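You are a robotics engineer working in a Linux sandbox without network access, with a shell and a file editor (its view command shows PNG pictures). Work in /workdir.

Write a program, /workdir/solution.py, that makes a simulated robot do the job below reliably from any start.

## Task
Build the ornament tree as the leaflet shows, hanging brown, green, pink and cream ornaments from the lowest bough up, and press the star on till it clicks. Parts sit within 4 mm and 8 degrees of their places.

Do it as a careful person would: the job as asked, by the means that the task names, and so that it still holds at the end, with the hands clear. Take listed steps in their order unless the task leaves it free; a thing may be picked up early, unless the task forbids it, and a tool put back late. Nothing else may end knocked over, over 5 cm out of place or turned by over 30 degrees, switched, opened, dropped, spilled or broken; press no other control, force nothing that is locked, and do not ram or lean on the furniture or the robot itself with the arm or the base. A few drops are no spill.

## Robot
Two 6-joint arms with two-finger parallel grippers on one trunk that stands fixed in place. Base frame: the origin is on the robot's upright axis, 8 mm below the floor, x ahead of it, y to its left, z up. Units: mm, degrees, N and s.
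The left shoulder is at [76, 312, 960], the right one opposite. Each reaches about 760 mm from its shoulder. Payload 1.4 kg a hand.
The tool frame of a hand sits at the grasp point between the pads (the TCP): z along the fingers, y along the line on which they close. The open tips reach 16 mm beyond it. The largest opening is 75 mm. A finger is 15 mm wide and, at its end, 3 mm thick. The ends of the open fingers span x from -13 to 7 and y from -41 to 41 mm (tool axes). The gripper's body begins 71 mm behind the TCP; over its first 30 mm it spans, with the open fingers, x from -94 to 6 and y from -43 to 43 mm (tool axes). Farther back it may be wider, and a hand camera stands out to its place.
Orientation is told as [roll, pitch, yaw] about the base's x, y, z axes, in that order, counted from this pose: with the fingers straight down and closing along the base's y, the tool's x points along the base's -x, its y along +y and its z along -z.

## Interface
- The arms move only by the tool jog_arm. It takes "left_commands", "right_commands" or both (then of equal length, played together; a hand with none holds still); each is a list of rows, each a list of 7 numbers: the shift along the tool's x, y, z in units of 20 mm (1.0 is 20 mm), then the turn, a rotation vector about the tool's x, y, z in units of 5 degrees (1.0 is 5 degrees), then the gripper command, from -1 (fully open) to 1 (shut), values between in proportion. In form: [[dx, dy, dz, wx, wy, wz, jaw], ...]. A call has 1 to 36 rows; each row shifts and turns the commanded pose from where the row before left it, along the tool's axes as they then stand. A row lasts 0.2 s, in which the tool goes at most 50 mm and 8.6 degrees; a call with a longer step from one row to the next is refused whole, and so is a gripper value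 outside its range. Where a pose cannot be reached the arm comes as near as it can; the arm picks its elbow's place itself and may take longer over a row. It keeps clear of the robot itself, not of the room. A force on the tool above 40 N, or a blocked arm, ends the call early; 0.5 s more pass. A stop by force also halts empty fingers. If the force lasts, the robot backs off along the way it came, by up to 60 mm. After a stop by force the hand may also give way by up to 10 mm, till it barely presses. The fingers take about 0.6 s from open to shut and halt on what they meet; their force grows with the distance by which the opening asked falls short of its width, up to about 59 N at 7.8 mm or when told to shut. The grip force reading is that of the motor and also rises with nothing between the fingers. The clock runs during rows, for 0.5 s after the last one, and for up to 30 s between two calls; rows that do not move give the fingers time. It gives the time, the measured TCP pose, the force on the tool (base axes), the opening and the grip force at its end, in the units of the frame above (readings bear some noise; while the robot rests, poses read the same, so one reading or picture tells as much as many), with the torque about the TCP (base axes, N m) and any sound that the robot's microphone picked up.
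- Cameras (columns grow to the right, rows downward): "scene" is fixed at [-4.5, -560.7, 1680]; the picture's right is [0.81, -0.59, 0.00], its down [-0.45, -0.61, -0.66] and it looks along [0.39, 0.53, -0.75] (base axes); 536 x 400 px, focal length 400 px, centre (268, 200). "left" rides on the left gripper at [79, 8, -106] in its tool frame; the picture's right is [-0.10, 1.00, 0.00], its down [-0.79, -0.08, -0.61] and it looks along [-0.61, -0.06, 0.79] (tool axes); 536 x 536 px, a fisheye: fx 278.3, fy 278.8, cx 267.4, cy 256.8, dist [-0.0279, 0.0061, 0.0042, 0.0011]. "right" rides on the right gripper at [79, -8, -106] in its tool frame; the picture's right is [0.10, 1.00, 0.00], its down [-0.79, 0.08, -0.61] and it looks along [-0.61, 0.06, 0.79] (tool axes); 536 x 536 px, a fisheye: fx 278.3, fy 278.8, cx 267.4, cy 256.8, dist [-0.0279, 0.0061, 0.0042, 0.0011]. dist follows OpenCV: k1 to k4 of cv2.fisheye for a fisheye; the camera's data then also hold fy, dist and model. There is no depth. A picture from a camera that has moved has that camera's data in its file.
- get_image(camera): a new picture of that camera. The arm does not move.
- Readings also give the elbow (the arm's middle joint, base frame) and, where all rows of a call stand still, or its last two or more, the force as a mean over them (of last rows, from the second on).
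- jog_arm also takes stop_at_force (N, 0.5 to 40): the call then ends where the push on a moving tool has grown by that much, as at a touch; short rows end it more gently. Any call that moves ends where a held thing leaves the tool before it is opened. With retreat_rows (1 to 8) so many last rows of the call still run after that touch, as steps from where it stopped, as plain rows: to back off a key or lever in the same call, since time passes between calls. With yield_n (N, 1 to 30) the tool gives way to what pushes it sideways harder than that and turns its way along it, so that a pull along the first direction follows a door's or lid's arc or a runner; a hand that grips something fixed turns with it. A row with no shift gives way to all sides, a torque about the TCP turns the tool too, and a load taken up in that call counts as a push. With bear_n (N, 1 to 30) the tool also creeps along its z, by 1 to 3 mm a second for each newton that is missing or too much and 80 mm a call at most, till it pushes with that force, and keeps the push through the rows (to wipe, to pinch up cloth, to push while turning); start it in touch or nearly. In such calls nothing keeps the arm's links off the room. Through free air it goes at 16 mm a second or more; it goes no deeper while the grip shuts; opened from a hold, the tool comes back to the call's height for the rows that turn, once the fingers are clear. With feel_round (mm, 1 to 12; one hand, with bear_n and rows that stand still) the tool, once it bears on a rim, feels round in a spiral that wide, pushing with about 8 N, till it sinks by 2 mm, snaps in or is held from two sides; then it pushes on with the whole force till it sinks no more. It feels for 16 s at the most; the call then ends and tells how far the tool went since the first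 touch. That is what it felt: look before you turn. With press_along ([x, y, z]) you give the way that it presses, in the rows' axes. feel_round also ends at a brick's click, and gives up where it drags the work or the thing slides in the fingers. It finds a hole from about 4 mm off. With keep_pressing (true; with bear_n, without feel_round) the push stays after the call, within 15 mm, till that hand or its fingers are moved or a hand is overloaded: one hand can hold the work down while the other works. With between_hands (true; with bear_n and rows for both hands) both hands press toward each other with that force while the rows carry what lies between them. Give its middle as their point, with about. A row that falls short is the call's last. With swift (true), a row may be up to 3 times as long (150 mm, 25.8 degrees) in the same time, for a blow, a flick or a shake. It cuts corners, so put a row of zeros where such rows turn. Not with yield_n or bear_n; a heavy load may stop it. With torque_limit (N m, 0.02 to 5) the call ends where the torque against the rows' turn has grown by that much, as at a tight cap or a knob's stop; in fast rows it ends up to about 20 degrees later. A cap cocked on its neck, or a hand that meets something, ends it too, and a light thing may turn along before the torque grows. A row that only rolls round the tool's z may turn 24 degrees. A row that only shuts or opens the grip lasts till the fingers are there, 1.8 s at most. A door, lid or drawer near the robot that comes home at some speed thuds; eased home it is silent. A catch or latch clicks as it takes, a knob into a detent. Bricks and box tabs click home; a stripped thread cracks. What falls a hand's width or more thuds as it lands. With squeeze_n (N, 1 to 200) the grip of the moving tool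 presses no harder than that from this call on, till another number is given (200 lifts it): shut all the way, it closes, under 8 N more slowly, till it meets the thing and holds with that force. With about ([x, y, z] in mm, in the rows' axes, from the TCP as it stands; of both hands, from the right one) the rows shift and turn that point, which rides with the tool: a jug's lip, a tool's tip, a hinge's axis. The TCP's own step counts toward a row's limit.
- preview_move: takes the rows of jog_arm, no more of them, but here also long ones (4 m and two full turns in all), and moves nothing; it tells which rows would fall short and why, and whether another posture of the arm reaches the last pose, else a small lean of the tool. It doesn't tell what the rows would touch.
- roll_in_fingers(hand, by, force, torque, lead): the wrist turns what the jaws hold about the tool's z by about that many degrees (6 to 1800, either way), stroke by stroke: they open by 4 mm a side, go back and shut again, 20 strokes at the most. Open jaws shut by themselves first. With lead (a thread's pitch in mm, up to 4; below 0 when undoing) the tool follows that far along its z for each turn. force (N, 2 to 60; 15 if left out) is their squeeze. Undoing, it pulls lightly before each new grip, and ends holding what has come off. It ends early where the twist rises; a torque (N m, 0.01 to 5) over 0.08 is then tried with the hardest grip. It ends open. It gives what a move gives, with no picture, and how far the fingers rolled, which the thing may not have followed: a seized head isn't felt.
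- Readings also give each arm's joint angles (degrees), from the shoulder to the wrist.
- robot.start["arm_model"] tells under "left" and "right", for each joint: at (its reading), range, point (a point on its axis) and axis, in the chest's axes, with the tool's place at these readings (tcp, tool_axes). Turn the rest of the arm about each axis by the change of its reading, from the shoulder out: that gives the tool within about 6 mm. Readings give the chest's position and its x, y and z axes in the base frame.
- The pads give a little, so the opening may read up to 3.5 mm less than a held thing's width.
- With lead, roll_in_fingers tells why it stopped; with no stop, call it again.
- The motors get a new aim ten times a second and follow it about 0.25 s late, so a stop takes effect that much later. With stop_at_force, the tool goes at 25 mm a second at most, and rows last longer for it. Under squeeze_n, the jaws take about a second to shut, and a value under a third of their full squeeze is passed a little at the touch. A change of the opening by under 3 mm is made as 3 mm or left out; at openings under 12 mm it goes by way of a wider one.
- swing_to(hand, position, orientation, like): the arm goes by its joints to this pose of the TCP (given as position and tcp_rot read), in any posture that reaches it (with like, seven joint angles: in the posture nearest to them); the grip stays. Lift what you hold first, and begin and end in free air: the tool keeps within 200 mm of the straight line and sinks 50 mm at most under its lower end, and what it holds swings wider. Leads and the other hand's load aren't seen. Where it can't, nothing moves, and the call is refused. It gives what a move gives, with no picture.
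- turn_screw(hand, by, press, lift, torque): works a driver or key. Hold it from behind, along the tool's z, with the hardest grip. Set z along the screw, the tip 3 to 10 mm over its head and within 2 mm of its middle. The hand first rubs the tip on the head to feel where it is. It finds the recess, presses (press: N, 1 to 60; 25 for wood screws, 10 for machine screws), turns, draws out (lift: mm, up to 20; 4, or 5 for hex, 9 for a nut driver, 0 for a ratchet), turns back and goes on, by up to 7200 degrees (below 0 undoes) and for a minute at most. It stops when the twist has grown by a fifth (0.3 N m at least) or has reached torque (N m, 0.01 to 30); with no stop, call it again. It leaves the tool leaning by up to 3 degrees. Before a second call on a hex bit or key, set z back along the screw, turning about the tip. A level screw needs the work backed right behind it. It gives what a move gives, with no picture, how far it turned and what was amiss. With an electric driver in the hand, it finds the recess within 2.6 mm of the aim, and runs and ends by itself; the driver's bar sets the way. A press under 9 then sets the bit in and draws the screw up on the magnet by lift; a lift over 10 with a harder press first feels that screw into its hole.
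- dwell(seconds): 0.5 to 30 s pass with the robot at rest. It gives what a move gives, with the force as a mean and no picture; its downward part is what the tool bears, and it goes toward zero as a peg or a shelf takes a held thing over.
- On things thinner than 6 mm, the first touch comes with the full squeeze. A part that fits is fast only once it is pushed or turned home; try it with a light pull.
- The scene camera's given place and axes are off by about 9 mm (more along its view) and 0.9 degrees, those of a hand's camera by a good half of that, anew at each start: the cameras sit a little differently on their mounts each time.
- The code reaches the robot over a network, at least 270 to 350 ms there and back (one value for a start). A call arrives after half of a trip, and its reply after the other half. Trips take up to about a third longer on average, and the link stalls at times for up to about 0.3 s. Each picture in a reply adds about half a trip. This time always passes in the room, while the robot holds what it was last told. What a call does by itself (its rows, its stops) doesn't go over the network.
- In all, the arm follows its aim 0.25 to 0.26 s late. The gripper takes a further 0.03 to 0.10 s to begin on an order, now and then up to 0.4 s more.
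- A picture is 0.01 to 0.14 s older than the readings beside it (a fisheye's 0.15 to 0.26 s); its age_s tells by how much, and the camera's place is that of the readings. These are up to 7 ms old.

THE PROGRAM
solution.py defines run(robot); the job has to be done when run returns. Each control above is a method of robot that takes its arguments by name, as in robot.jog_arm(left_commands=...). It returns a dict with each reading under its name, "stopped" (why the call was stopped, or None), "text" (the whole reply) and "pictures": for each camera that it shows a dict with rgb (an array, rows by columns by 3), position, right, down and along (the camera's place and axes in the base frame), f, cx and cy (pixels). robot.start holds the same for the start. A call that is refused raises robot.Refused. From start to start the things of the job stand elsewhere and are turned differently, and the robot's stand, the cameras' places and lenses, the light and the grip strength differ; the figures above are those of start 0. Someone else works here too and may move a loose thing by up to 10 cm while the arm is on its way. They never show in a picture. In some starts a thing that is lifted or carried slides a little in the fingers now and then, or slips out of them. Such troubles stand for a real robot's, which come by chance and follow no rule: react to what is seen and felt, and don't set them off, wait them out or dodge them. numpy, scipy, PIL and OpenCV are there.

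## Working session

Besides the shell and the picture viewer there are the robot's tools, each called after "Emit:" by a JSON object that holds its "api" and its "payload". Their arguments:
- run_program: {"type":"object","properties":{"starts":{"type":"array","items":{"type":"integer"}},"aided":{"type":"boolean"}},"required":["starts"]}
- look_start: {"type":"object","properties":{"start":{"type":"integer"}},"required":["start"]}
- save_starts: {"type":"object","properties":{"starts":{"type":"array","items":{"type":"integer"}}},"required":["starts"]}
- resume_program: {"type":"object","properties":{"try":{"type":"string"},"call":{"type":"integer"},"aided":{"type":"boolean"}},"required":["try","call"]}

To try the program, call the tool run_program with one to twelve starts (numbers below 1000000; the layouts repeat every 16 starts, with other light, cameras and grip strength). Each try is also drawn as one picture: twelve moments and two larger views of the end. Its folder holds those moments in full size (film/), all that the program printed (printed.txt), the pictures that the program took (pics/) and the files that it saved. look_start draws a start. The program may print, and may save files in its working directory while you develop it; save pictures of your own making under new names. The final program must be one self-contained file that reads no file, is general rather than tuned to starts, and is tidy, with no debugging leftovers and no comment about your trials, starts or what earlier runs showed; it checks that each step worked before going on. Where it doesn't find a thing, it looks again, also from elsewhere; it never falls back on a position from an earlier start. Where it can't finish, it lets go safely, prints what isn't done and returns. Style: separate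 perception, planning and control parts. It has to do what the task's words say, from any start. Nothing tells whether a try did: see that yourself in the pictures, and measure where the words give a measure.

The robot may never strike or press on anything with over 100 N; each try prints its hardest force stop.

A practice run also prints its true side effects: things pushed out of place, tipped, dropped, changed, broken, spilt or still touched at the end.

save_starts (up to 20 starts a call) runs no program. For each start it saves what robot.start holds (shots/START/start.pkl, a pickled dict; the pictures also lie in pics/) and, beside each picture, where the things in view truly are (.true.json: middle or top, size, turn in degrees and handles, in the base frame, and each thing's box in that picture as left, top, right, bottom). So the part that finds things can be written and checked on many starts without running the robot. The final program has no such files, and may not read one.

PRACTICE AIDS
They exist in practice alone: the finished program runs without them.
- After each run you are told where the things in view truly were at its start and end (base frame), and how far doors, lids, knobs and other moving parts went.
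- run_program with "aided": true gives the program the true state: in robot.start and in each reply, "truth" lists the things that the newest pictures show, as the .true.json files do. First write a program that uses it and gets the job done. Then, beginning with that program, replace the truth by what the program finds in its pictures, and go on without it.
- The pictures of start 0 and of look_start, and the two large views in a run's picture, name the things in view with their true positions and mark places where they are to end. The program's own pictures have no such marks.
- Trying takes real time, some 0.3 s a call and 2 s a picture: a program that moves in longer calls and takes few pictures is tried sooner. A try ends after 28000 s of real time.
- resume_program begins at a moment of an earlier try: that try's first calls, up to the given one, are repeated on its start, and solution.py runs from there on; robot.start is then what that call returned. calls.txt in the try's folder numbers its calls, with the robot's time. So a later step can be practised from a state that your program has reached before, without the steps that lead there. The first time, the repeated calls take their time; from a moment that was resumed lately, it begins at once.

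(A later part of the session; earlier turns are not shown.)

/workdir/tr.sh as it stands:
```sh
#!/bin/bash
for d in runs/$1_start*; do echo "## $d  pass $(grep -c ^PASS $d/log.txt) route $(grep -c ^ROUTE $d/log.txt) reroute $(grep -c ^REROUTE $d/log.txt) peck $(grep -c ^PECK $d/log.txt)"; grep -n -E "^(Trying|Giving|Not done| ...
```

```bash
cd /workdir; ./tr.sh 028; grep -h -c -E "heard" runs/028_start*/log.txt | tr '\n' ' '; grep -h ^PRESS runs/028_start*/log.txt; mkdir -p src_028; cp src/[a-z]_*.py src/x.py src_028/
```

```text
## runs/028_start48  pass 9 route 19 reroute 3 peck 1
600:!!1220 l n15 {'squeeze_n': 5, 'stop_at_force': 12} [403.6 228.9 993.5]  F [ 1. -1. -1.] w 30.0 stopped in row 4 (left hand): the force on the tool changed by as much as was asked; the commanded pose now lies on the r
1148:The tree is complete.
## runs/028_start49  pass 15 route 17 reroute 1 peck 0
1277:The tree is complete.
## runs/028_start51  pass 13 route 18 reroute 0 peck 0
236:!!551 r n26 [279.2 -33.1 855.6]  F [ 1. 2. -0.] w 20.4 stopped in row 10 (right hand): the held thing left the tool; the commanded pose is now the measured one
237:Trying again: the brown ball slipped out of the right hand.
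352:Trying again: the right hand missed the brown ball.
371:Trying again: the right hand missed the brown ball.
1287:The tree is complete.
## runs/028_start52  pass 11 route 19 reroute 3 peck 1
1048:Trying again: found no way to take the star from where it lay.
1212:The tree is complete.
## runs/028_start55  pass 12 route 17 reroute 0 peck 1
1225:The tree is complete.
## runs/028_start56  pass 11 route 18 reroute 2 peck 0
440:!!931 r n22 {'squeeze_n': 5, 'stop_at_force': 12} [338.9 214.3 871.6]  F [-1. -2. 2.] w 29.8 stopped in row 22 (right hand): the force on the tool changed by as much as was asked; the commanded pose now lies on the r
584:Trying again: the left hand missed the green ball.
877:Trying again: the bead is no longer where it was.
1214:The tree is complete.
## runs/028_start57  pass 7 route 18 reroute 2 peck 0
1:!!2 l n7 [ 272.4 -1.2 1063.6]  F [1. 1. 0.] w 75.0 head pan, tilt: [-0.4, 57.3]
2:!!4 r n5 [ 314.5 -297.8 1063.7]  F [-1. 0. -3.] w 75.0 head pan, tilt: [-0.4, 57.3]
3:!!8 l n17 [ 220.4 431.9 1103.4]  F [1. 0. 0.] w 75.0 head pan, tilt: [-0.4, 57.3]
4:!!11 r n8 [ 219.9 -431. 1101.6]  F [ 1. 0. -1.] w 75.0 head pan, tilt: [-0.4, 57.3]
5:!!12 l n1 [ 220.5 431.9 1103.4]  F [1. 0. 0.] w 75.0 head pan, tilt: [-0.4, 57.3]
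6:!!14 l n7 [ 300.8 386.9 1065.7]  F [-0. 0. 0.] w 75.0 head pan, tilt: [-0.4, 57.3]
7:!!18 l n12 [ 424. 397.3 1067.3]  F [-2. 0. -2.] w 75.0 head pan, tilt: [-0.4, 57.3]
8:!!21 l n8 [ 456.4 288.2 1086.5]  F [ 0. -1. -0.] w 75.0 head pan, tilt: [-0.4, 57.3]
9:!!25 l n13 [ 403. 300.2 1064.1]  F [3. 0. 1.] w 75.0 head pan, tilt: [-0.4, 57.3]
10:!!28 l n8 [ 360.3 393. 1087.7]  F [-0. -1. -2.] w 75.0 head pan, tilt: [-0.4, 57.3]
11:!!32 l n11 [ 422.6 395.7 1074.3]  F [-2. -1. -2.] w 75.0 head pan, tilt: [-0.4, 57.3]
12:!!36 l n13 [ 348.4 167.8 1064.6]  F [ 2. -1. 2.] w 75.0 head pan, tilt: [-0.4, 57.3]
14:!!40 l n17 [ 377.1 -49.4 1083.2]  F [0. 0. 1.] w 75.0 head pan, tilt: [-0.4, 57.3]
16:!!46 l n22 [ 398.2 113.1 1063. ]  F [2. 0. 0.] w 75.0 head pan, tilt: [-0.4, 57.3]
18:!!53 l n24 [ 438.8 46. 1079.4]  F [-3. 2. -1.] w 75.0 head pan, tilt: [-0.4, 57.3]
19:!!56 l n11 [ 428. -14.4 1083.1]  F [-1. 1. -1.] w 75.0 head pan, tilt: [-0.4, 57.3]
20:!!61 l n17 [ 221.7 431. 1102.3]  F [1. 1. 0.] w 75.0 head pan, tilt: [-0.4, 57.3]
21:!!62 r n1 [ 219.9 -431. 1101.6]  F [ 1. 0. -0.] w 75.0 head pan, tilt: [-0.4, 57.3]
22:!!64 r n7 [ 301.9 -387. 1066.4]  F [-2. 1. -2.] w 75.0 head pan, tilt: [-0.4, 57.3]
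23:!!68 r n12 [ 422.6 -397.1 1068.5]  F [-2. 0. -2.] w 75.0 head pan, tilt: [-0.4, 57.3]
24:!!71 r n7 [ 456.2 -287.4 1087.2]  F [ 2. -0. 2.] w 75.0 head pan, tilt: [-0.4, 57.3]
25:!!75 r n13 [ 404.7 -301. 1063.9]  F [ 1. -0. 1.] w 75.0 head pan, tilt: [-0.4, 57.3]
26:!!78 r n8 [ 359. -393.3 1087.7]  F [ 1. -0. 1.] w 75.0 head pan, tilt: [-0.4, 57.3]
27:!!82 r n11 [ 424.3 -395.7 1074. ]  F [-3. 0. -2.] w 75.0 head pan, tilt: [-0.4, 57.3]
28:!!86 r n13 [ 348.6 -165.9 1063.7]  F [1. 0. 1.] w 75.0 head pan, tilt: [-0.4, 57.3]
30:!!90 r n16 [ 373.4 46.9 1085. ]  F [-1. -0. -0.] w 75.0 head pan, tilt: [-0.4, 57.3]
32:!!97 r n25 [ 401.1 -113.1 1062.7]  F [-0. -0. 1.] w 75.0 head pan, tilt: [-0.4, 57.3]
34:!!103 r n26 [ 437.4 -45.7 1077.8]  F [-2. -1. -1.] w 75.0 head pan, tilt: [-0.4, 57.3]
35:!!107 r n11 [ 429.4 14.1 1083.8]  F [2. 2. 1.] w 75.0 head pan, tilt: [-0.4, 57.3]
36:!!112 r n17 [ 221.5 -429.9 1103.3]  F [ 2. -1. 2.] w 75.0 head pan, tilt: [-0.4, 57.3]
41:!!143 r n3 [ 218.3 -433.4 1102.5]  F [ 1. -0. -1.] w 75.0 head pan, tilt: [-0.4, 57.3]
42:!!146 l n12 [394.3 199.8 976.8]  F [-0. -0. 2.] w 75.0 head pan, tilt: [-0.4, 57.3]
43:!!150 l n11 [326.8 133.2 987. ]  F [1. 0. 1.] w 75.0 head pan, tilt: [-0.4, 57.3]
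44:!!154 l n12 [ 339.2 13.6 1043. ]  F [-1. 2. 1.] w 75.0 head pan, tilt: [-0.4, 57.3]
45:!!158 l n14 [ 325.5 49.1 1003.8]  F [ 1. -1. -0.] w 75.0 head pan, tilt: [-0.4, 57.3]
49:!!165 l n18 [ 220.8 432.3 1102.8]  F [0. 1. 1.] w 75.0 head pan, tilt: [-0.4, 57.3]
50:!!168 r n11 [ 322. -331. 883.6]  F [ 0. -1. 1.] w 75.0 head pan, tilt: [-0.4, 57.3]
51:!!172 r n13 [ 359.1 -304.7 849.1]  F [-3. -1. -0.] w 75.0 head pan, tilt: [-0.4, 57.3]
55:!!180 r n1 [ 359.2 -304.6 849.1]  F [-3. -1. 2.] w 44.0 head pan, tilt: [-0.4, 57.3]
57:!!187 r n29 [ 276.5 -345.2 843.2]  F [ 0. -2. 0.] w 44.0 head pan, tilt: [-0.4, 57.3]
60:!!189 r n4 [ 277.3 -344.8 819.2]  F [-0. -1. -0.] w 44.0 head pan, tilt: [-0.4, 57.3]
61:!!192 r n8 [ 277.7 -344.8 798. ]  F [ 0. -1. 1.] w 44.0 head pan, tilt: [-0.4, 57.3]
62:!!193 r n1 {'squeeze_n': 30.0} [ 277.8 -345.1 797.7]  F [0. 2. 0.] w 32.0 head pan, tilt: [-0.4, 57.3]
63:!!196 r n7 [ 277.4 -345. 842.7]  F [-0. -0. -1.] w 32.0 head pan, tilt: [-0.4, 57.3]
66:!!202 r n29 [ 455.4 31.2 1045.1]  F [0. 0. 0.] w 32.0 head pan, tilt: [-0.4, 57.3]
67:!!208 l n23 [ 502.1 106.7 1038.7]  F [-3. -0. -1.] w 75.0 head pan, tilt: [-0.4, 57.3]
74:!!213 r n2 [ 455.5 32.3 1046.4]  F [3. 3. 1.] w 32.0 head pan, tilt: [-0.4, 57.3]
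79:!!216 r n2 [ 455.9 32.6 1041.5]  F [3. 3. 1.] w 32.0 head pan, tilt: [-0.4, 57.3]
80:!!218 r n5 [ 456.2 33.9 1026. ]  F [0. 0. 0.] w 32.0 head pan, tilt: [-0.4, 57.3]
81:!!226 r n35 [ 455.4 33.3 1008.8]  F [2. 1. 0.] w 32.0 head pan, tilt: [-0.4, 57.3]
86:!!237 r n35 {'squeeze_n': 5, 'stop_at_force': 12} [456.4 34.1 809.6]  F [ 0. -0. 0.] w 32.3 head pan, tilt: [-0.4, 57.3]
88:!!238 r n1 [456.5 34.3 809.7]  F [-0. 1. 2.] w 44.5 head pan, tilt: [-0.4, 57.3]
89:!!242 r n14 [385.6 -17.6 865.2]  F [ 2. 2. -2.] w 44.5 head pan, tilt: [-0.4, 57.3]
90:!!247 r n20 [ 216.5 -433.6 1103. ]  F [1. 0. 1.] w 44.5 head pan, tilt: [-0.4, 57.3]
91:!!253 l n25 [502.1 100.9 849.3]  F [2. 1. 0.] w 75.0 head pan, tilt: [-0.4, 57.3]
92:!!258 l n19 [534.6 102.8 858.4]  F [-4. 0. 0.] w 75.0 head pan, tilt: [-0.4, 57.3]
97:!!263 l n10 [ 430.2 167.5 1004.6]  F [ 2. -0. -1.] w 75.0 head pan, tilt: [-0.4, 57.3]
98:!!266 l n6 [ 506.3 174. 1031.8]  F [ 0. -0. -1.] w 75.0 head pan, tilt: [-0.4, 57.3]
99:!!269 l n11 [ 376.6 120.1 1030.3]  F [ 1. -0. 1.] w 75.0 head pan, tilt: [-0.4, 57.3]
100:!!273 l n11 [ 332.5 132.6 1025.3]  F [ 0. 1. -1.] w 75.0 head pan, tilt: [-0.4, 57.3]
104:!!308 l n18 [601.5 377.3 872.4]  F [-4. -2. -1.] w 75.0 head pan, tilt: [-0.4, 57.3]
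105:!!313 l n16 [532.6 272.2 833.3]  F [ 4. 0. -1.] w 75.0 head pan, tilt: [-0.4, 57.3]
109:!!322 l n1 [531.9 272.4 832.8]  F [ 2. -1. 0.] w 36.0 head pan, tilt: [-0.4, 57.3]
111:!!327 l n18 [576.7 318.8 831.3]  F [ 1. -1. 1.] w 36.0 head pan, tilt: [-0.4, 57.3]
114:!!329 l n4 [577.6 321. 805.7]  F [-1. -0. 1.] w 36.0 head pan, tilt: [-0.4, 57.3]
115:!!332 l n8 [578.5 320.7 783.7]  F [-1. 0. 1.] w 36.0 head pan, tilt: [-0.4, 57.3]
116:!!333 l n1 {'squeeze_n': 200.0} [578.6 320.6 784. ]  F [1. 0. 1.] w 23.0 head pan, tilt: [-0.4, 57.3]
117:!!335 l n7 [579.6 320.9 827.3]  F [-2. 1. -1.] w 23.0 head pan, tilt: [-0.4, 57.3]
120:!!345 l n34 [403.3 128.4 947.2]  F [ 0. -1. -1.] w 23.0 head pan, tilt: [-0.4, 57.3]
121:!!347 r n1 [ 215.7 -433.6 1102.6]  F [-0. 1. -2.] w 31.4 head pan, tilt: [-0.4, 57.3]
123:!!354 r n30 [327.8 72.1 945.9]  F [-1. -3. -0.] w 31.4 head pan, tilt: [-0.4, 57.3]
129:!!366 r n36 [316.2 59.4 980.3]  F [-2. -2. 0.] w 31.4 head pan, tilt: [-0.4, 57.3]
130:!!368 r n4 [349.2 81.4 953. ]  F [-2. -2. 2.] w 31.4 head pan, tilt: [-0.4, 57.3]
133:!!372 r n7 [392.2 96.3 951.7]  F [-3. -4. 1.] w 31.4 head pan, tilt: [-0.4, 57.3]
134:!!372 r n1 [392.2 97.2 948.8]  F [-2. -2. 2.] w 31.4 head pan, tilt: [-0.4, 57.3]
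135:!!374 r n1 {'squeeze_n': 200.0} [392.4 97.4 949.1]  F [-1. -1. 0.] w 11.0 head pan, tilt: [-0.4, 57.3]
136:!!375 l n1 [403.2 128.7 947.5]  F [-0. 1. -2.] w 36.0 head pan, tilt: [-0.4, 57.3]
137:!!379 l n14 [ 395. 202.8 1020.7]  F [-1. -1. -1.] w 36.0 head pan, tilt: [-0.4, 57.3]
139:!!384 l n19 [ 221.6 432.3 1102.8]  F [1. 1. 2.] w 36.0 head pan, tilt: [-0.4, 57.3]
141:!!389 r n24 [ 470.8 15.2 1013.5]  F [-3. -1. 1.] w 11.0 head pan, tilt: [-0.4, 57.3]
142:!!394 l n17 [ 432.2 14.1 1083.5]  F [-2. 2. -1.] w 36.0 head pan, tilt: [-0.4, 57.3]
149:!!398 r n2 [ 477.7 12.3 1012.5]  F [-2. -0. 2.] w 11.0 head pan, tilt: [-0.4, 57.3]
154:!!402 r n2 [ 478.1 11.6 1005.7]  F [0. 1. 0.] w 11.0 head pan, tilt: [-0.4, 57.3]
155:!!404 r n5 [478. 10.6 988. ]  F [-2. -1. 1.] w 11.0 head pan, tilt: [-0.4, 57.3]
156:!!412 r n35 [478.2 10.4 971.2]  F [-4. -2. 1.] w 11.0 head pan, tilt: [-0.4, 57.3]
161:!!415 r n1 [478.2 10.5 971.2]  F [ 0. -0. 0.] w 19.4 head pan, tilt: [-0.4, 57.3]
162:!!419 r n13 {'squeeze_n': 5, 'stop_at_force': 12} [477.8 9.8 903.9]  F [-0. -1. 2.] w 19.0 head pan, tilt: [-0.4, 57.3]
164:!!420 r n1 [477.9 9.9 903. ]  F [ 1. 0. -1.] w 23.0 head pan, tilt: [-0.4, 57.3]
165:!!424 r n14 [467.6 -95.4 902. ]  F [-2. -1. 0.] w 23.0 head pan, tilt: [-0.4, 57.3]
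166:!!429 r n21 [ 217.4 -432.6 1103.9]  F [1. 1. 1.] w 23.0 head pan, tilt: [-0.4, 57.3]
167:!!434 l n22 [391.4 -51.4 853.1]  F [-1. 2. 1.] w 36.0 head pan, tilt: [-0.4, 57.3]
169:!!439 l n16 [415.9 -2.2 937.1]  F [0. 0. 2.] w 36.0 head pan, tilt: [-0.4, 57.3]
176:!!449 l n36 [ 221.7 430.9 1101.6]  F [ 2. -0. 2.] w 36.0 head pan, tilt: [-0.4, 57.3]
177:!!453 r n16 [323.2 -96.8 869.9]  F [-1. -0. 1.] w 23.0 head pan, tilt: [-0.4, 57.3]
178:!!457 r n9 [ 396.7 -147.2 852.9]  F [2. 1. 0.] w 23.0 head pan, tilt: [-0.4, 57.3]
182:!!462 l n1 [ 221.8 430.9 1101.6]  F [ 0. -0. -0.] w 55.0 head pan, tilt: [-0.4, 57.3]
183:!!466 r n17 [ 219.5 -433.8 1103.7]  F [ 1. 2. -2.] w 23.0 head pan, tilt: [-0.4, 57.3]
185:!!474 l n33 [ 315.4 -165.7 826.5]  F [ 2. -2. 0.] w 55.0 head pan, tilt: [-0.4, 57.3]
188:!!476 l n4 [ 320.5 -165.1 806.8]  F [-0. 1. 1.] w 55.0 head pan, tilt: [-0.4, 57.3]
189:!!479 l n8 [ 320.2 -163.2 784.8]  F [-2. 1. 1.] w 55.0 head pan, tilt: [-0.4, 57.3]
190:!!480 l n1 [ 319.1 -164.5 782.8]  F [-2. 2. 1.] w 55.0 head pan, tilt: [-0.4, 57.3]
191:!!481 l n1 [ 319.2 -164.8 783.3]  F [-1. 2. 1.] w 55.0 head pan, tilt: [-0.4, 57.3]
192:!!483 l n1 {'squeeze_n': 4.0} [ 319.3 -165.5 784.2]  F [ 3. -4. 0.] w 40.2 head pan, tilt: [-0.4, 57.3]
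193:!!485 l n7 [ 319.6 -166.3 828.2]  F [ 2. -3. -2.] w 40.2 head pan, tilt: [-0.4, 57.3]
196:!!493 l n33 [365. 132.1 801.4]  F [0. 1. 1.] w 39.0 head pan, tilt: [-0.4, 57.3]
197:!!501 r n35 [324.3 7.7 847.7]  F [ 0. -0. 0.] w 23.0 head pan, tilt: [-0.4, 57.3]
205:!!507 l n5 [361. 130.8 802.9]  F [-2. 1. 1.] w 39.0 head pan, tilt: [-0.4, 57.3]
211:!!511 l n6 [378.2 114. 795.9]  F [ 1. -0. -3.] w 39.0 head pan, tilt: [-0.4, 57.3]
212:!!513 l n4 [380.4 111.3 785.1]  F [-1. 0. 2.] w 39.0 head pan, tilt: [-0.4, 57.3]
213:!!514 l n1 [381.6 110.7 785.3]  F [-2. 1. 1.] w 55.0 head pan, tilt: [-0.4, 57.3]
214:!!516 l n6 [353.3 114.2 819.4]  F [ 2. -1. 0.] w 55.0 head pan, tilt: [-0.4, 57.3]
215:!!524 r n35 [ 216.3 -431.6 1100.6]  F [ 1. 1. -1.] w 23.0 head pan, tilt: [-0.4, 57.3]
217:!!529 l n17 [292.9 70.7 829.6]  F [0. 1. 2.] w 55.0 head pan, tilt: [-0.4, 57.3]
218:!!532 l n9 [360.6 -0. 827.9]  F [-1. 2. 1.] w 55.0 head pan, tilt: [-0.4, 57.3]
226:!!540 l n24 [ 221.9 432.7 1103.2]  F [-0. 0. -1.] w 55.0 head pan, tilt: [-0.4, 57.3]
227:!!544 r n14 [ 307.9 -312.3 844.7]  F [-0. -1. 1.] w 23.0 head pan, tilt: [-0.4, 57.3]
228:!!547 r n8 [ 321.6 -247.1 854.8]  F [-0. -1. 0.] w 23.0 head pan, tilt: [-0.4, 57.3]
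232:!!551 r n1 [ 320.4 -246.8 854.5]  F [1. 0. 0.] w 55.0 head pan, tilt: [-0.4, 57.3]
233:!!556 r n17 [ 286.8 -247.6 828.3]  F [0. 0. 0.] w 55.0 head pan, tilt: [-0.4, 57.3]
236:!!558 r n4 [ 285. -246.6 806.7]  F [0. 0. 0.] w 55.0 head pan, tilt: [-0.4, 57.3]
237:!!561 r n9 [ 284.6 -245.5 781.8]  F [ 0. -1. 1.] w 55.0 head pan, tilt: [-0.4, 57.3]
238:!!563 r n1 {'squeeze_n': 4.0} [ 284.7 -245.7 781.5]  F [-1. 0. 1.] w 40.2 head pan, tilt: [-0.4, 57.3]
239:!!565 r n7 [ 286.7 -246.3 823.6]  F [ 1. 1. -1.] w 40.2 head pan, tilt: [-0.4, 57.3]
242:!!572 r n29 [554.5 -70.3 804.7]  F [ 2. 1. -0.] w 36.8 head pan, tilt: [-0.4, 57.3]
243:!!578 l n23 [585.8 9.9 895.2]  F [-3. 1. 1.] w 55.0 head pan, tilt: [-0.4, 57.3]
251:!!584 r n4 [552.9 -72.6 810.2]  F [ 3. 1. -0.] w 36.8 head pan, tilt: [-0.4, 57.3]
258:!!588 r n5 [536.4 -56.4 806.7]  F [ 3. 1. -1.] w 36.8 head pan, tilt: [-0.4, 57.3]
259:!!590 r n4 [536. -54.7 798.5]  F [-0. -1. 1.] w 36.8 head pan, tilt: [-0.4, 57.3]
260:!!591 r n1 [535.7 -54.5 797.4]  F [-1. -1. 1.] w 54.7 head pan, tilt: [-0.4, 57.3]
261:!!593 r n6 [527.8 -74.7 836.6]  F [ 0. 0. -2.] w 54.7 head pan, tilt: [-0.4, 57.3]
262:!!598 l n23 [ 222.2 429. 1102.8]  F [ 1. -2. 0.] w 55.0 head pan, tilt: [-0.4, 57.3]
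264:!!602 r n15 [ 482.3 -104.6 847.8]  F [1. 0. 1.] w 54.7 head pan, tilt: [-0.4, 57.3]
265:!!606 r n10 [ 557.4 -121.2 875.6]  F [-2. 0. 0.] w 54.7 head pan, tilt: [-0.4, 57.3]
272:!!612 r n15 [ 473. -416. 862.2]  F [ 1. -0. -1.] w 54.7 head pan, tilt: [-0.4, 57.3]
273:!!616 r n15 [ 421.6 -471.4 826.7]  F [-1. 1. 1.] w 54.7 head pan, tilt: [-0.4, 57.3]
277:!!623 r n1 [ 421.9 -471.2 826.6]  F [-1. 1. 0.] w 42.9 head pan, tilt: [-0.4, 57.3]
279:!!631 r n36 [ 428.4 -394.2 826.4]  F [ 1. -0. 0.] w 42.9 head pan, tilt: [-0.4, 57.3]
280:!!632 r n2 [ 422.7 -393.4 824.1]  F [ 2. 1. -0.] w 42.9 head pan, tilt: [-0.4, 57.3]
283:!!635 r n4 [ 422.5 -393.5 802. ]  F [-0. -0. 0.] w 42.9 head pan, tilt: [-0.4, 57.3]
284:!!638 r n9 [ 422.4 -393.8 777.2]  F [-1. 1. 1.] w 42.9 head pan, tilt: [-0.4, 57.3]
285:!!639 r n1 {'squeeze_n': 30.0} [ 423.1 -394.1 777.3]  F [ 0. -1. -0.] w 29.4 head pan, tilt: [-0.4, 57.3]
286:!!641 r n7 [ 423.6 -394.9 819.4]  F [-2. 1. -0.] w 29.4 head pan, tilt: [-0.4, 57.3]
289:!!647 r n25 [ 458.7 30.9 1027.7]  F [-0. -1. -1.] w 29.4 head pan, tilt: [-0.4, 57.3]
290:!!654 l n27 [489.6 125.9 998.6]  F [2. 0. 0.] w 55.0 head pan, tilt: [-0.4, 57.3]
297:!!658 r n2 [ 455.1 32.9 1024.7]  F [ 1. 0. -0.] w 29.4 head pan, tilt: [-0.4, 57.3]
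302:!!662 r n2 [ 455.9 32. 1020.8]  F [1. 2. 1.] w 29.4 head pan, tilt: [-0.4, 57.3]
303:!!664 r n1 [ 456.4 32.8 1021.1]  F [-1. 0. 0.] w 29.4 head pan, tilt: [-0.4, 57.3]
304:!!664 r n1 [ 456.1 31.8 1019.1]  F [1. 1. 0.] w 29.4 head pan, tilt: [-0.4, 57.3]
305:!!666 r n5 [ 455.2 34. 1004.3]  F [-0. -2. 1.] w 29.4 head pan, tilt: [-0.4, 57.3]
306:!!674 r n35 [455.4 32.7 988.8]  F [ 2. 0. -0.] w 29.4 head pan, tilt: [-0.4, 57.3]
311:!!683 r n23 {'squeeze_n': 5, 'stop_at_force': 12} [455.5 33.4 863.5]  F [0. 0. 1.] w 29.9 head pan, tilt: [-0.4, 57.3]
313:!!684 r n1 [454.9 33.1 862.7]  F [ 0. -0. 2.] w 41.9 head pan, tilt: [-0.4, 57.3]
< truncated lines 176-363 >
...55.0 head pan, tilt: [-0.4, 57.3]
744:!!1465 r n11 [ 413.4 -308.4 812.4]  F [-2. -0. 1.] w 55.0 head pan, tilt: [-0.4, 57.3]
748:!!1472 r n1 [ 412.8 -309.4 811.8]  F [ 1. -0. -0.] w 43.0 head pan, tilt: [-0.4, 57.3]
750:!!1477 r n21 [ 356.8 -388.5 824.7]  F [-1. 0. -1.] w 43.0 head pan, tilt: [-0.4, 57.3]
753:!!1479 r n4 [ 356.9 -390.9 800.4]  F [0. 1. 1.] w 43.0 head pan, tilt: [-0.4, 57.3]
754:!!1482 r n8 [ 357.4 -389.5 778.1]  F [ 0. -1. 0.] w 43.0 head pan, tilt: [-0.4, 57.3]
755:!!1483 r n1 {'squeeze_n': 30.0} [ 357.1 -388.9 777.4]  F [-1. 1. 0.] w 29.8 head pan, tilt: [-0.4, 57.3]
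756:!!1485 r n7 [ 359.3 -387.8 821.7]  F [ 0. -1. -2.] w 29.8 head pan, tilt: [-0.4, 57.3]
759:!!1492 r n26 [ 458.2 29.7 1030. ]  F [-6. -3. -3.] w 29.8 head pan, tilt: [-0.4, 57.3]
760:!!1495 l n15 [ 479.9 89.7 1051.7]  F [2. 1. 1.] w 55.0 head pan, tilt: [-0.4, 57.3]
767:!!1501 r n2 [ 461.3 26.8 1027.1]  F [1. 0. 1.] w 29.8 head pan, tilt: [-0.4, 57.3]
772:!!1506 r n2 [ 461.2 29.1 1020.5]  F [-3. -1. -2.] w 29.8 head pan, tilt: [-0.4, 57.3]
773:!!1507 r n1 [ 461.5 28.4 1018.5]  F [2. 1. 1.] w 29.8 head pan, tilt: [-0.4, 57.3]
774:!!1508 r n1 [ 462.3 27.8 1020.5]  F [-5. -3. -2.] w 29.8 head pan, tilt: [-0.4, 57.3]
775:!!1510 r n5 [ 462.2 27.7 1003. ]  F [6. 2. 1.] w 29.8 head pan, tilt: [-0.4, 57.3]
776:!!1518 r n35 [461.5 28. 987.5]  F [2. 3. 1.] w 29.8 head pan, tilt: [-0.4, 57.3]
781:!!1524 r n7 {'squeeze_n': 5, 'stop_at_force': 12} [461.3 28.8 955.8]  F [4. 1. 0.] w 30.2 head pan, tilt: [-0.4, 57.3]
783:!!1525 r n1 [461.7 28.7 954.8]  F [1. 0. 0.] w 42.2 head pan, tilt: [-0.4, 57.3]
784:!!1529 r n14 [ 455.6 -57.5 1011.1]  F [ 0. 0. -2.] w 42.2 head pan, tilt: [-0.4, 57.3]
785:!!1534 r n18 [ 218.8 -433.3 1105. ]  F [1. 1. 1.] w 42.2 head pan, tilt: [-0.4, 57.3]
786:!!1537 l n14 [ 453.4 82.7 1045.6]  F [ 1. -1. -0.] w 55.0 head pan, tilt: [-0.4, 57.3]
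787:!!1541 l n12 [ 421.6 85.2 1033.9]  F [ 2. -0. 1.] w 55.0 head pan, tilt: [-0.4, 57.3]
793:!!1550 l n26 [328.5 446.5 800.1]  F [-1. 0. 1.] w 55.0 head pan, tilt: [-0.4, 57.3]
794:!!1553 l n9 [407.8 472. 853.9]  F [ 0. 2. -0.] w 55.0 head pan, tilt: [-0.4, 57.3]
798:!!1563 l n1 [408.7 472.6 855.7]  F [ 0. -0. 1.] w 37.0 head pan, tilt: [-0.4, 57.3]
799:!!1565 l n9 [398.5 406.5 827.2]  F [-1. 0. 0.] w 37.0 head pan, tilt: [-0.4, 57.3]
802:!!1568 l n4 [399.9 405.2 805.4]  F [1. 1. 1.] w 37.0 head pan, tilt: [-0.4, 57.3]
803:!!1570 l n8 [400. 406.2 783.1]  F [-0. 1. 2.] w 37.0 head pan, tilt: [-0.4, 57.3]
804:!!1572 l n1 {'squeeze_n': 200.0} [401.1 406.2 782.6]  F [ 0. -1. 1.] w 23.2 head pan, tilt: [-0.4, 57.3]
805:!!1574 l n7 [401.1 405.3 826.5]  F [ 0. 0. -2.] w 23.2 head pan, tilt: [-0.4, 57.3]
807:!!1578 l n14 [ 515.2 97.1 1030.4]  F [-0. -1. -1.] w 23.0 head pan, tilt: [-0.4, 57.3]
808:!!1580 r n1 [ 218.5 -433.4 1104.5]  F [0. 0. 0.] w 29.1 head pan, tilt: [-0.4, 57.3]
809:!!1585 r n21 [ 555.2 61.6 1112.8]  F [-4. -1. -2.] w 29.1 head pan, tilt: [-0.4, 57.3]
815:!!1592 r n17 [ 473.4 26.9 1029.5]  F [-2. -1. 0.] w 29.1 head pan, tilt: [-0.4, 57.3]
818:!!1596 r n7 [ 503.9 65.7 1024.7]  F [-2. -3. 0.] w 29.1 head pan, tilt: [-0.4, 57.3]
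819:!!1596 r n1 [ 504.3 65.9 1024.9]  F [ 0. -0. 0.] w 29.1 head pan, tilt: [-0.4, 57.3]
820:!!1598 r n1 [ 505.5 64.8 1022.9]  F [-1. -0. -1.] w 29.1 head pan, tilt: [-0.4, 57.3]
821:!!1599 r n1 {'squeeze_n': 200.0} [ 505.4 65. 1023.1]  F [ 1. 0. -0.] w 11.4 head pan, tilt: [-0.4, 57.3]
822:!!1600 l n1 [ 516. 96.8 1031.5]  F [ 3. -0. 1.] w 36.2 head pan, tilt: [-0.4, 57.3]
823:!!1604 l n14 [ 453.4 130.7 1110.4]  F [-1. -1. -2.] w 36.2 head pan, tilt: [-0.4, 57.3]
825:!!1608 l n14 [ 221.5 432.8 1100.6]  F [-1. 0. -0.] w 36.2 head pan, tilt: [-0.4, 57.3]
827:!!1612 r n16 [ 433.1 9.7 1013.7]  F [-1. 0. 1.] w 11.0 head pan, tilt: [-0.4, 57.3]
828:!!1617 l n21 [ 452.2 45.2 1073.6]  F [-2. 0. -0.] w 36.2 head pan, tilt: [-0.4, 57.3]
835:!!1622 r n2 [ 432.8 10.1 1013.2]  F [-0. 0. -1.] w 11.0 head pan, tilt: [-0.4, 57.3]
840:!!1627 r n2 [ 431.2 13.6 1014.8]  F [-0. -1. -0.] w 11.0 head pan, tilt: [-0.4, 57.3]
845:!!1632 r n3 [ 431.8 13.4 1005.1]  F [ 0. -0. 3.] w 11.0 head pan, tilt: [-0.4, 57.3]
846:!!1634 r n5 [429.9 13.7 988.6]  F [0. 0. 1.] w 11.0 head pan, tilt: [-0.4, 57.3]
847:!!1642 r n35 [431. 14.3 973.7]  F [1. 0. 2.] w 11.0 head pan, tilt: [-0.4, 57.3]
852:!!1647 r n1 [431. 13.9 972.9]  F [ 0. -1. 1.] w 19.0 head pan, tilt: [-0.4, 57.3]
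854:!!1648 r n1 [430.8 14.2 970.4]  F [-0. -0. 1.] w 23.0 head pan, tilt: [-0.4, 57.3]
855:!!1652 r n14 [336.8 -33.3 973. ]  F [ 2. 0. -3.] w 23.0 head pan, tilt: [-0.4, 57.3]
856:!!1658 r n24 [ 218.7 -433.2 1102.8]  F [ 0. 0. -1.] w 23.0 head pan, tilt: [-0.4, 57.3]
857:!!1660 l n7 [ 426.5 25.3 1077.8]  F [ 3. -2. 3.] w 36.2 head pan, tilt: [-0.4, 57.3]
858:!!1664 l n12 [ 436.6 110.7 1033.7]  F [0. 0. 0.] w 36.2 head pan, tilt: [-0.4, 57.3]
864:!!1670 l n15 [ 223. 433.3 1101.4]  F [-0. -1. -2.] w 36.2 head pan, tilt: [-0.4, 57.3]
865:!!1675 r n19 [ 498.9 -163.2 851.2]  F [-0. 0. 0.] w 23.0 head pan, tilt: [-0.4, 57.3]
867:!!1680 r n14 [ 511.8 -216.1 879. ]  F [-3. 1. -2.] w 23.0 head pan, tilt: [-0.4, 57.3]
871:!!1685 r n1 [ 512. -216.5 879.4]  F [-0. 0. 1.] w 55.0 head pan, tilt: [-0.4, 57.3]
873:!!1693 r n35 [ 510. -211.6 825.1]  F [ 0. -0. 1.] w 55.0 head pan, tilt: [-0.4, 57.3]
876:!!1696 r n4 [ 508.5 -210.9 804.2]  F [0. 1. 1.] w 55.0 head pan, tilt: [-0.4, 57.3]
877:!!1698 r n8 [ 508.3 -211.5 781.4]  F [1. 1. 1.] w 55.0 head pan, tilt: [-0.4, 57.3]
878:!!1700 r n1 {'squeeze_n': 4.0} [ 508.6 -211.1 781.3]  F [ 0. -1. -0.] w 41.3 head pan, tilt: [-0.4, 57.3]
879:!!1702 r n7 [ 508.3 -211. 824.2]  F [ 1. -0. -1.] w 41.4 head pan, tilt: [-0.4, 57.3]
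882:!!1709 r n26 [399.3 -24. 941. ]  F [1. 2. 0.] w 41.4 head pan, tilt: [-0.4, 57.3]
883:!!1713 l n16 [387.4 46.9 991.1]  F [0. 1. 1.] w 36.2 head pan, tilt: [-0.4, 57.3]
891:!!1719 r n2 [399.3 -24.4 941. ]  F [-1. 0. 0.] w 41.4 head pan, tilt: [-0.4, 57.3]
897:!!1724 r n5 [417.1 -11.5 934.2]  F [-2. -1. -0.] w 41.4 head pan, tilt: [-0.4, 57.3]
898:!!1726 r n4 [420. -9.3 924.9]  F [0. 0. 1.] w 41.4 head pan, tilt: [-0.4, 57.3]
899:!!1727 r n1 [420. -9.5 925.1]  F [-1. -1. 0.] w 55.4 head pan, tilt: [-0.4, 57.3]
900:!!1731 r n14 [403.5 -89.5 987.6]  F [ 1. 0. -1.] w 55.4 head pan, tilt: [-0.4, 57.3]
901:!!1735 l n16 [ 223. 432. 1101.8]  F [ 0. -1. -3.] w 36.2 head pan, tilt: [-0.4, 57.3]
902:!!1737 r n5 [405. -51.6 998.4]  F [-2. -0. -1.] w 55.4 head pan, tilt: [-0.4, 57.3]
903:!!1740 r n8 [ 469.3 -21.9 1010.1]  F [-3. 0. -0.] w 55.4 head pan, tilt: [-0.4, 57.3]
910:!!1746 r n10 [ 497.2 -246.2 893.7]  F [-3. -0. -0.] w 55.4 head pan, tilt: [-0.4, 57.3]
911:!!1750 r n16 [ 538.7 -245.9 877.3]  F [ 2. 1. -1.] w 55.4 head pan, tilt: [-0.4, 57.3]
915:!!1767 r n1 [ 538.7 -245.9 877.3]  F [ 2. 0. -0.] w 55.4 head pan, tilt: [-0.4, 57.3]
917:!!1771 r n15 [ 505.1 -298.8 828. ]  F [ 2. -0. -1.] w 55.4 head pan, tilt: [-0.4, 57.3]
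920:!!1773 r n4 [ 504. -299.5 807.7]  F [-1. 2. 2.] w 55.4 head pan, tilt: [-0.4, 57.3]
921:!!1776 r n9 [ 503.8 -300.1 783.4]  F [-1. 1. 2.] w 55.4 head pan, tilt: [-0.4, 57.3]
922:!!1778 r n1 {'squeeze_n': 4.0} [ 504.1 -299.8 783. ]  F [1. 1. 0.] w 40.6 head pan, tilt: [-0.4, 57.3]
923:!!1780 r n7 [ 503.5 -300.7 824.9]  F [ 1. 1. -3.] w 40.6 head pan, tilt: [-0.4, 57.3]
926:!!1796 r n24 [ 430.6 99.8 1014.1]  F [1. 1. 0.] w 40.6 head pan, tilt: [-0.4, 57.3]
927:!!1798 l n1 [ 222.2 432.5 1101.8]  F [-0. -1. -1.] w 58.1 head pan, tilt: [-0.4, 57.3]
928:!!1801 l n14 [ 424.9 176.8 1018.1]  F [-0. 0. 1.] w 58.1 head pan, tilt: [-0.4, 57.3]
934:!!1808 l n19 [ 423.3 141.8 1037.6]  F [-0. 1. 1.] w 58.1 head pan, tilt: [-0.4, 57.3]
937:!!1812 l n7 [ 432.6 102.7 1016.3]  F [-1. 0. 0.] w 58.1 head pan, tilt: [-0.4, 57.3]
938:!!1813 l n1 [ 435.2 103.9 1014.5]  F [-2. 0. -1.] w 58.1 head pan, tilt: [-0.4, 57.3]
939:!!1814 l n1 [ 435.9 104.4 1015.6]  F [ 0. -0. -1.] w 58.1 head pan, tilt: [-0.4, 57.3]
940:!!1816 l n1 {'squeeze_n': 4.0} [ 435.9 104.2 1016. ]  F [ 2. -0. 1.] w 40.2 head pan, tilt: [-0.4, 57.3]
941:!!1818 r n1 [ 430.5 100.1 1014.1]  F [-1. -1. 0.] w 54.7 head pan, tilt: [-0.4, 57.3]
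942:!!1821 r n14 [ 336. 68.9 1047.2]  F [1. 2. 1.] w 54.7 head pan, tilt: [-0.4, 57.3]
944:!!1826 r n19 [ 218. -434.2 1101.8]  F [ 0. 1. -1.] w 54.7 head pan, tilt: [-0.4, 57.3]
946:!!1830 l n16 [522.4 102.7 944.3]  F [-4. -0. 1.] w 40.0 head pan, tilt: [-0.4, 57.3]
947:!!1835 r n19 [ 508.4 31.5 1023. ]  F [-1. -2. -1.] w 54.7 head pan, tilt: [-0.4, 57.3]
955:!!1842 l n3 [521. 99.9 940.9]  F [ 4. 1. -1.] w 40.0 head pan, tilt: [-0.4, 57.3]
961:!!1848 l n5 [502.6 85.3 940.1]  F [6. 1. 0.] w 40.0 head pan, tilt: [-0.4, 57.3]
962:!!1849 l n5 [502.7 83.7 928. ]  F [-0. -0. 2.] w 40.0 head pan, tilt: [-0.4, 57.3]
963:!!1850 l n1 [502.7 82.7 927.3]  F [0. 2. 1.] w 55.0 head pan, tilt: [-0.4, 57.3]
964:!!1854 l n14 [500.9 182.5 953.9]  F [-2. -1. 0.] w 55.0 head pan, tilt: [-0.4, 57.3]
965:!!1859 r n19 [ 219.3 -434.6 1102. ]  F [0. 1. 1.] w 54.7 head pan, tilt: [-0.4, 57.3]
966:!!1863 l n15 [ 530.3 132.5 1005.6]  F [ 1. 0. -0.] w 55.0 head pan, tilt: [-0.4, 57.3]
967:!!1867 l n14 [ 468.3 113.2 1006.6]  F [1. 1. 0.] w 55.0 head pan, tilt: [-0.4, 57.3]
974:!!1874 l n15 [377.2 249.9 824. ]  F [-1. -0. 1.] w 55.0 head pan, tilt: [-0.4, 57.3]
975:!!1878 l n11 [376. 324.7 803.5]  F [-0. -1. 1.] w 55.0 head pan, tilt: [-0.4, 57.3]
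979:!!1889 r n1 [ 218.6 -433.8 1101.5]  F [-0. -0. 1.] w 30.7 head pan, tilt: [-0.4, 57.3]
980:!!1893 l n15 [ 220.3 432.3 1100.6]  F [ 1. -0. 1.] w 55.0 head pan, tilt: [-0.4, 57.3]
982:!!1901 r n35 [331.4 196.4 817.4]  F [ 2. 5. -0.] w 30.7 head pan, tilt: [-0.4, 57.3]
985:!!1904 r n4 [340.7 206. 796.2]  F [-2. -4. 0.] w 30.7 head pan, tilt: [-0.4, 57.3]
986:!!1906 r n8 [348.3 213.3 778.7]  F [-2. -4. 1.] w 30.7 head pan, tilt: [-0.4, 57.3]
987:!!1907 r n1 [348.5 212.9 777.7]  F [0. 1. 1.] w 30.7 head pan, tilt: [-0.4, 57.3]
988:!!1909 r n1 {'squeeze_n': 200.0} [349.7 214.1 779. ]  F [-1. -2. 1.] w 18.9 head pan, tilt: [-0.4, 57.3]
989:!!1911 r n7 [332. 201.8 815.9]  F [ 2. 7. -1.] w 18.9 head pan, tilt: [-0.4, 57.3]
992:!!1919 r n28 [ 440.1 -126.4 929.4]  F [ 2. 0. -0.] w 18.9 head pan, tilt: [-0.4, 57.3]
993:!!1922 l n1 [ 220.2 432.3 1100.9]  F [ 0. -0. -0.] w 30.1 head pan, tilt: [-0.4, 57.3]
995:!!1928 l n25 [393.2 -54.2 998.9]  F [0. 0. 0.] w 30.1 head pan, tilt: [-0.4, 57.3]
1000:!!1933 l n6 [387.3 -92.9 978.1]  F [-1. 2. -0.] w 30.1 head pan, tilt: [-0.4, 57.3]
1003:!!1936 l n7 [ 429.5 -101.8 969.9]  F [-2. 2. 0.] w 30.1 head pan, tilt: [-0.4, 57.3]
1004:!!1937 l n1 [ 431. -101.5 969.9]  F [ 2. -1. -1.] w 30.1 head pan, tilt: [-0.4, 57.3]
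1005:!!1938 l n1 [ 431. -101.6 971.2]  F [ 1. -2. -0.] w 30.1 head pan, tilt: [-0.4, 57.3]
1006:!!1940 l n1 {'squeeze_n': 200.0} [ 431. -100.5 970.4]  F [ 1. -2. -0.] w 9.1 head pan, tilt: [-0.4, 57.3]
1007:!!1941 r n1 [ 440.3 -127.1 930. ]  F [-0. -0. 0.] w 30.7 head pan, tilt: [-0.4, 57.3]
1008:!!1945 r n14 [ 406.6 -224.8 947.3]  F [-1. 3. 1.] w 30.7 head pan, tilt: [-0.4, 57.3]
1010:!!1950 r n23 [ 218.7 -432.6 1102.6]  F [1. 1. 0.] w 30.7 head pan, tilt: [-0.4, 57.3]
1012:!!1955 l n20 [ 457.5 35.8 1061.9]  F [ 3. -1. 1.] w 9.1 head pan, tilt: [-0.4, 57.3]
1013:!!1959 r n16 [ 465.9 -51.4 1058.9]  F [-0. -0. -0.] w 30.7 head pan, tilt: [-0.4, 57.3]
1020:!!1965 l n2 [ 458. 33.5 1059.8]  F [-2. 1. -1.] w 9.1 head pan, tilt: [-0.4, 57.3]
1025:!!1970 l n3 [ 457.8 33.4 1051. ]  F [ 0. -0. 1.] w 9.1 head pan, tilt: [-0.4, 57.3]
1026:!!1971 l n1 [ 457.9 32.6 1048.9]  F [1. 0. 0.] w 9.1 head pan, tilt: [-0.4, 57.3]
1027:!!1976 l n23 [ 458.3 34. 1033.4]  F [ 2. -2. 1.] w 9.1 head pan, tilt: [-0.4, 57.3]
1032:!!1982 l n3 [ 458.5 33.4 1030.3]  F [-1. 2. 4.] w 9.1 head pan, tilt: [-0.4, 57.3]
1033:!!1984 l n3 [ 458.7 34.3 1029.6]  F [-3. 2. 5.] w 9.1 head pan, tilt: [-0.4, 57.3]
1034:!!1985 l n3 [ 458.1 33.4 1028.5]  F [-4. 3. 8.] w 9.1 head pan, tilt: [-0.4, 57.3]
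1035:!!1987 l n3 [ 457.9 33.7 1027.6]  F [-1. 2. 12.] w 9.1 head pan, tilt: [-0.4, 57.3]
1037:!!1990 l n4 [ 458.8 34. 1030.6]  F [ 2. -1. 2.] w 9.1 head pan, tilt: [-0.4, 57.3]
1039:!!1991 l n1 [ 458.2 34.7 1030.2]  F [ 0. -0. -1.] w 21.1 head pan, tilt: [-0.4, 57.3]
1040:!!1995 l n14 [ 396.5 104.1 1073.2]  F [ 1. -1. 1.] w 21.1 head pan, tilt: [-0.4, 57.3]
1041:!!1999 r n16 [ 219.4 -432.5 1103. ]  F [1. 0. 1.] w 30.7 head pan, tilt: [-0.4, 57.3]
1042:!!2001 l n6 [ 417.8 58.2 1097. ]  F [-2. 1. -1.] w 21.1 head pan, tilt: [-0.4, 57.3]
1043:!!2005 l n11 [ 377.8 -38.6 1073.4]  F [-1. 3. -2.] w 21.1 head pan, tilt: [-0.4, 57.3]
1048:!!2011 l n9 [ 249. -27. 1047.7]  F [ 0. -2. -0.] w 21.1 head pan, tilt: [-0.4, 57.3]
1049:!!2014 l n9 [228.9 59. 999.6]  F [-0. -2. 1.] w 21.1 head pan, tilt: [-0.4, 57.3]
1050:!!2018 l n14 [ 346.5 180.5 1062.3]  F [-1. -2. -1.] w 21.1 head pan, tilt: [-0.4, 57.3]
1051:!!2023 l n16 [ 324. 220.8 1021.4]  F [1. 1. 0.] w 21.1 head pan, tilt: [-0.4, 57.3]
1092:!!2058 l n16 [ 222. 431.8 1101.1]  F [ 1. -1. -1.] w 21.1 head pan, tilt: [-0.4, 57.3]
1093:!!2059 l n1 [ 221.6 432.3 1101.1]  F [-0. -1. -2.] w 74.9 head pan, tilt: [-0.4, 57.3]
1094:!!2061 r n2 [ 217.2 -432.4 1102.9]  F [0. 0. 2.] w 30.7 head pan, tilt: [-0.4, 57.3]
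1095:!!2062 r n1 [ 217.3 -432.3 1102.9]  F [-0. 1. 0.] w 75.0 head pan, tilt: [-0.4, 57.3]
1096:The tree is complete.
## runs/028_start58  pass 6 route 17 reroute 1 peck 1
544:Trying again: the bead did not go onto the post.
809:Trying again: the bead did not go onto the post.
1152:The tree is complete.
## runs/028_start62  pass 7 route 18 reroute 2 peck 0
87:!!224 r n35 {'squeeze_n': 5, 'stop_at_force': 12} [365.4 200.2 874.9]  F [-1. -1. -1.] w 33.6 stopped in row 27 (right hand): the force on the tool changed by as much as was asked; the commanded pose now lies on the r
88:!!226 r n12 {'squeeze_n': 5, 'stop_at_force': 12} [365.1 201.4 876.8]  F [-0. -2. 1.] w 33.4 stopped in row 3 (right hand): the force on the tool changed by as much as was asked; the commanded pose now lies on the row
89:!!228 r n12 {'squeeze_n': 5, 'stop_at_force': 12} [365.6 202.1 875.6]  F [-1. -2. 1.] w 33.4 stopped in row 4 (right hand): the force on the tool changed by as much as was asked; the commanded pose now lies on the row
1070:Trying again: the star did not go onto the post.
1160:The tree is complete.
## runs/028_start92  pass 14 route 17 reroute 1 peck 0
1089:!!2132 l n7 [439.7 339.6 817.2]  F [ 1. -0. -1.] w 0.0 stopped in row 7 (left hand): the held thing left the tool; the commanded pose is now the measured one
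1090:Trying again: the star slipped out of the left hand.
1247:The tree is complete.
1 1 1 1 1 1 1 1 1 1 PRESS [-0.4 -0.2 -0.7  0.4 -1.   0.1]
PRESS [-0.3  0.7 -0.  -0.7 -0.1  0.2]
PRESS [-0.3  0.1 -0.8  0.6  0.1 -0.7]
PRESS [ 0.8  0.1  0.2  1.2 -0.4 -0.4]
PRESS [-0.5  0.   0.1 -0.1 -1.4  0.3]
PRESS [ 0.   0.4 -1.1  0.2  0.2  0.1]
PRESS [ 0.5  0.  -0.3 -0.6 -0.4  0.4]
PRESS [ 0.4  0.4 -0.8 -0.2  0.5  0.2]
PRESS [ 0.2  0.1 -0.4  0.6 -0.1  0.2]
PRESS [ 0.  -0.  -0.4  0.3 -0.  -0.2]
```

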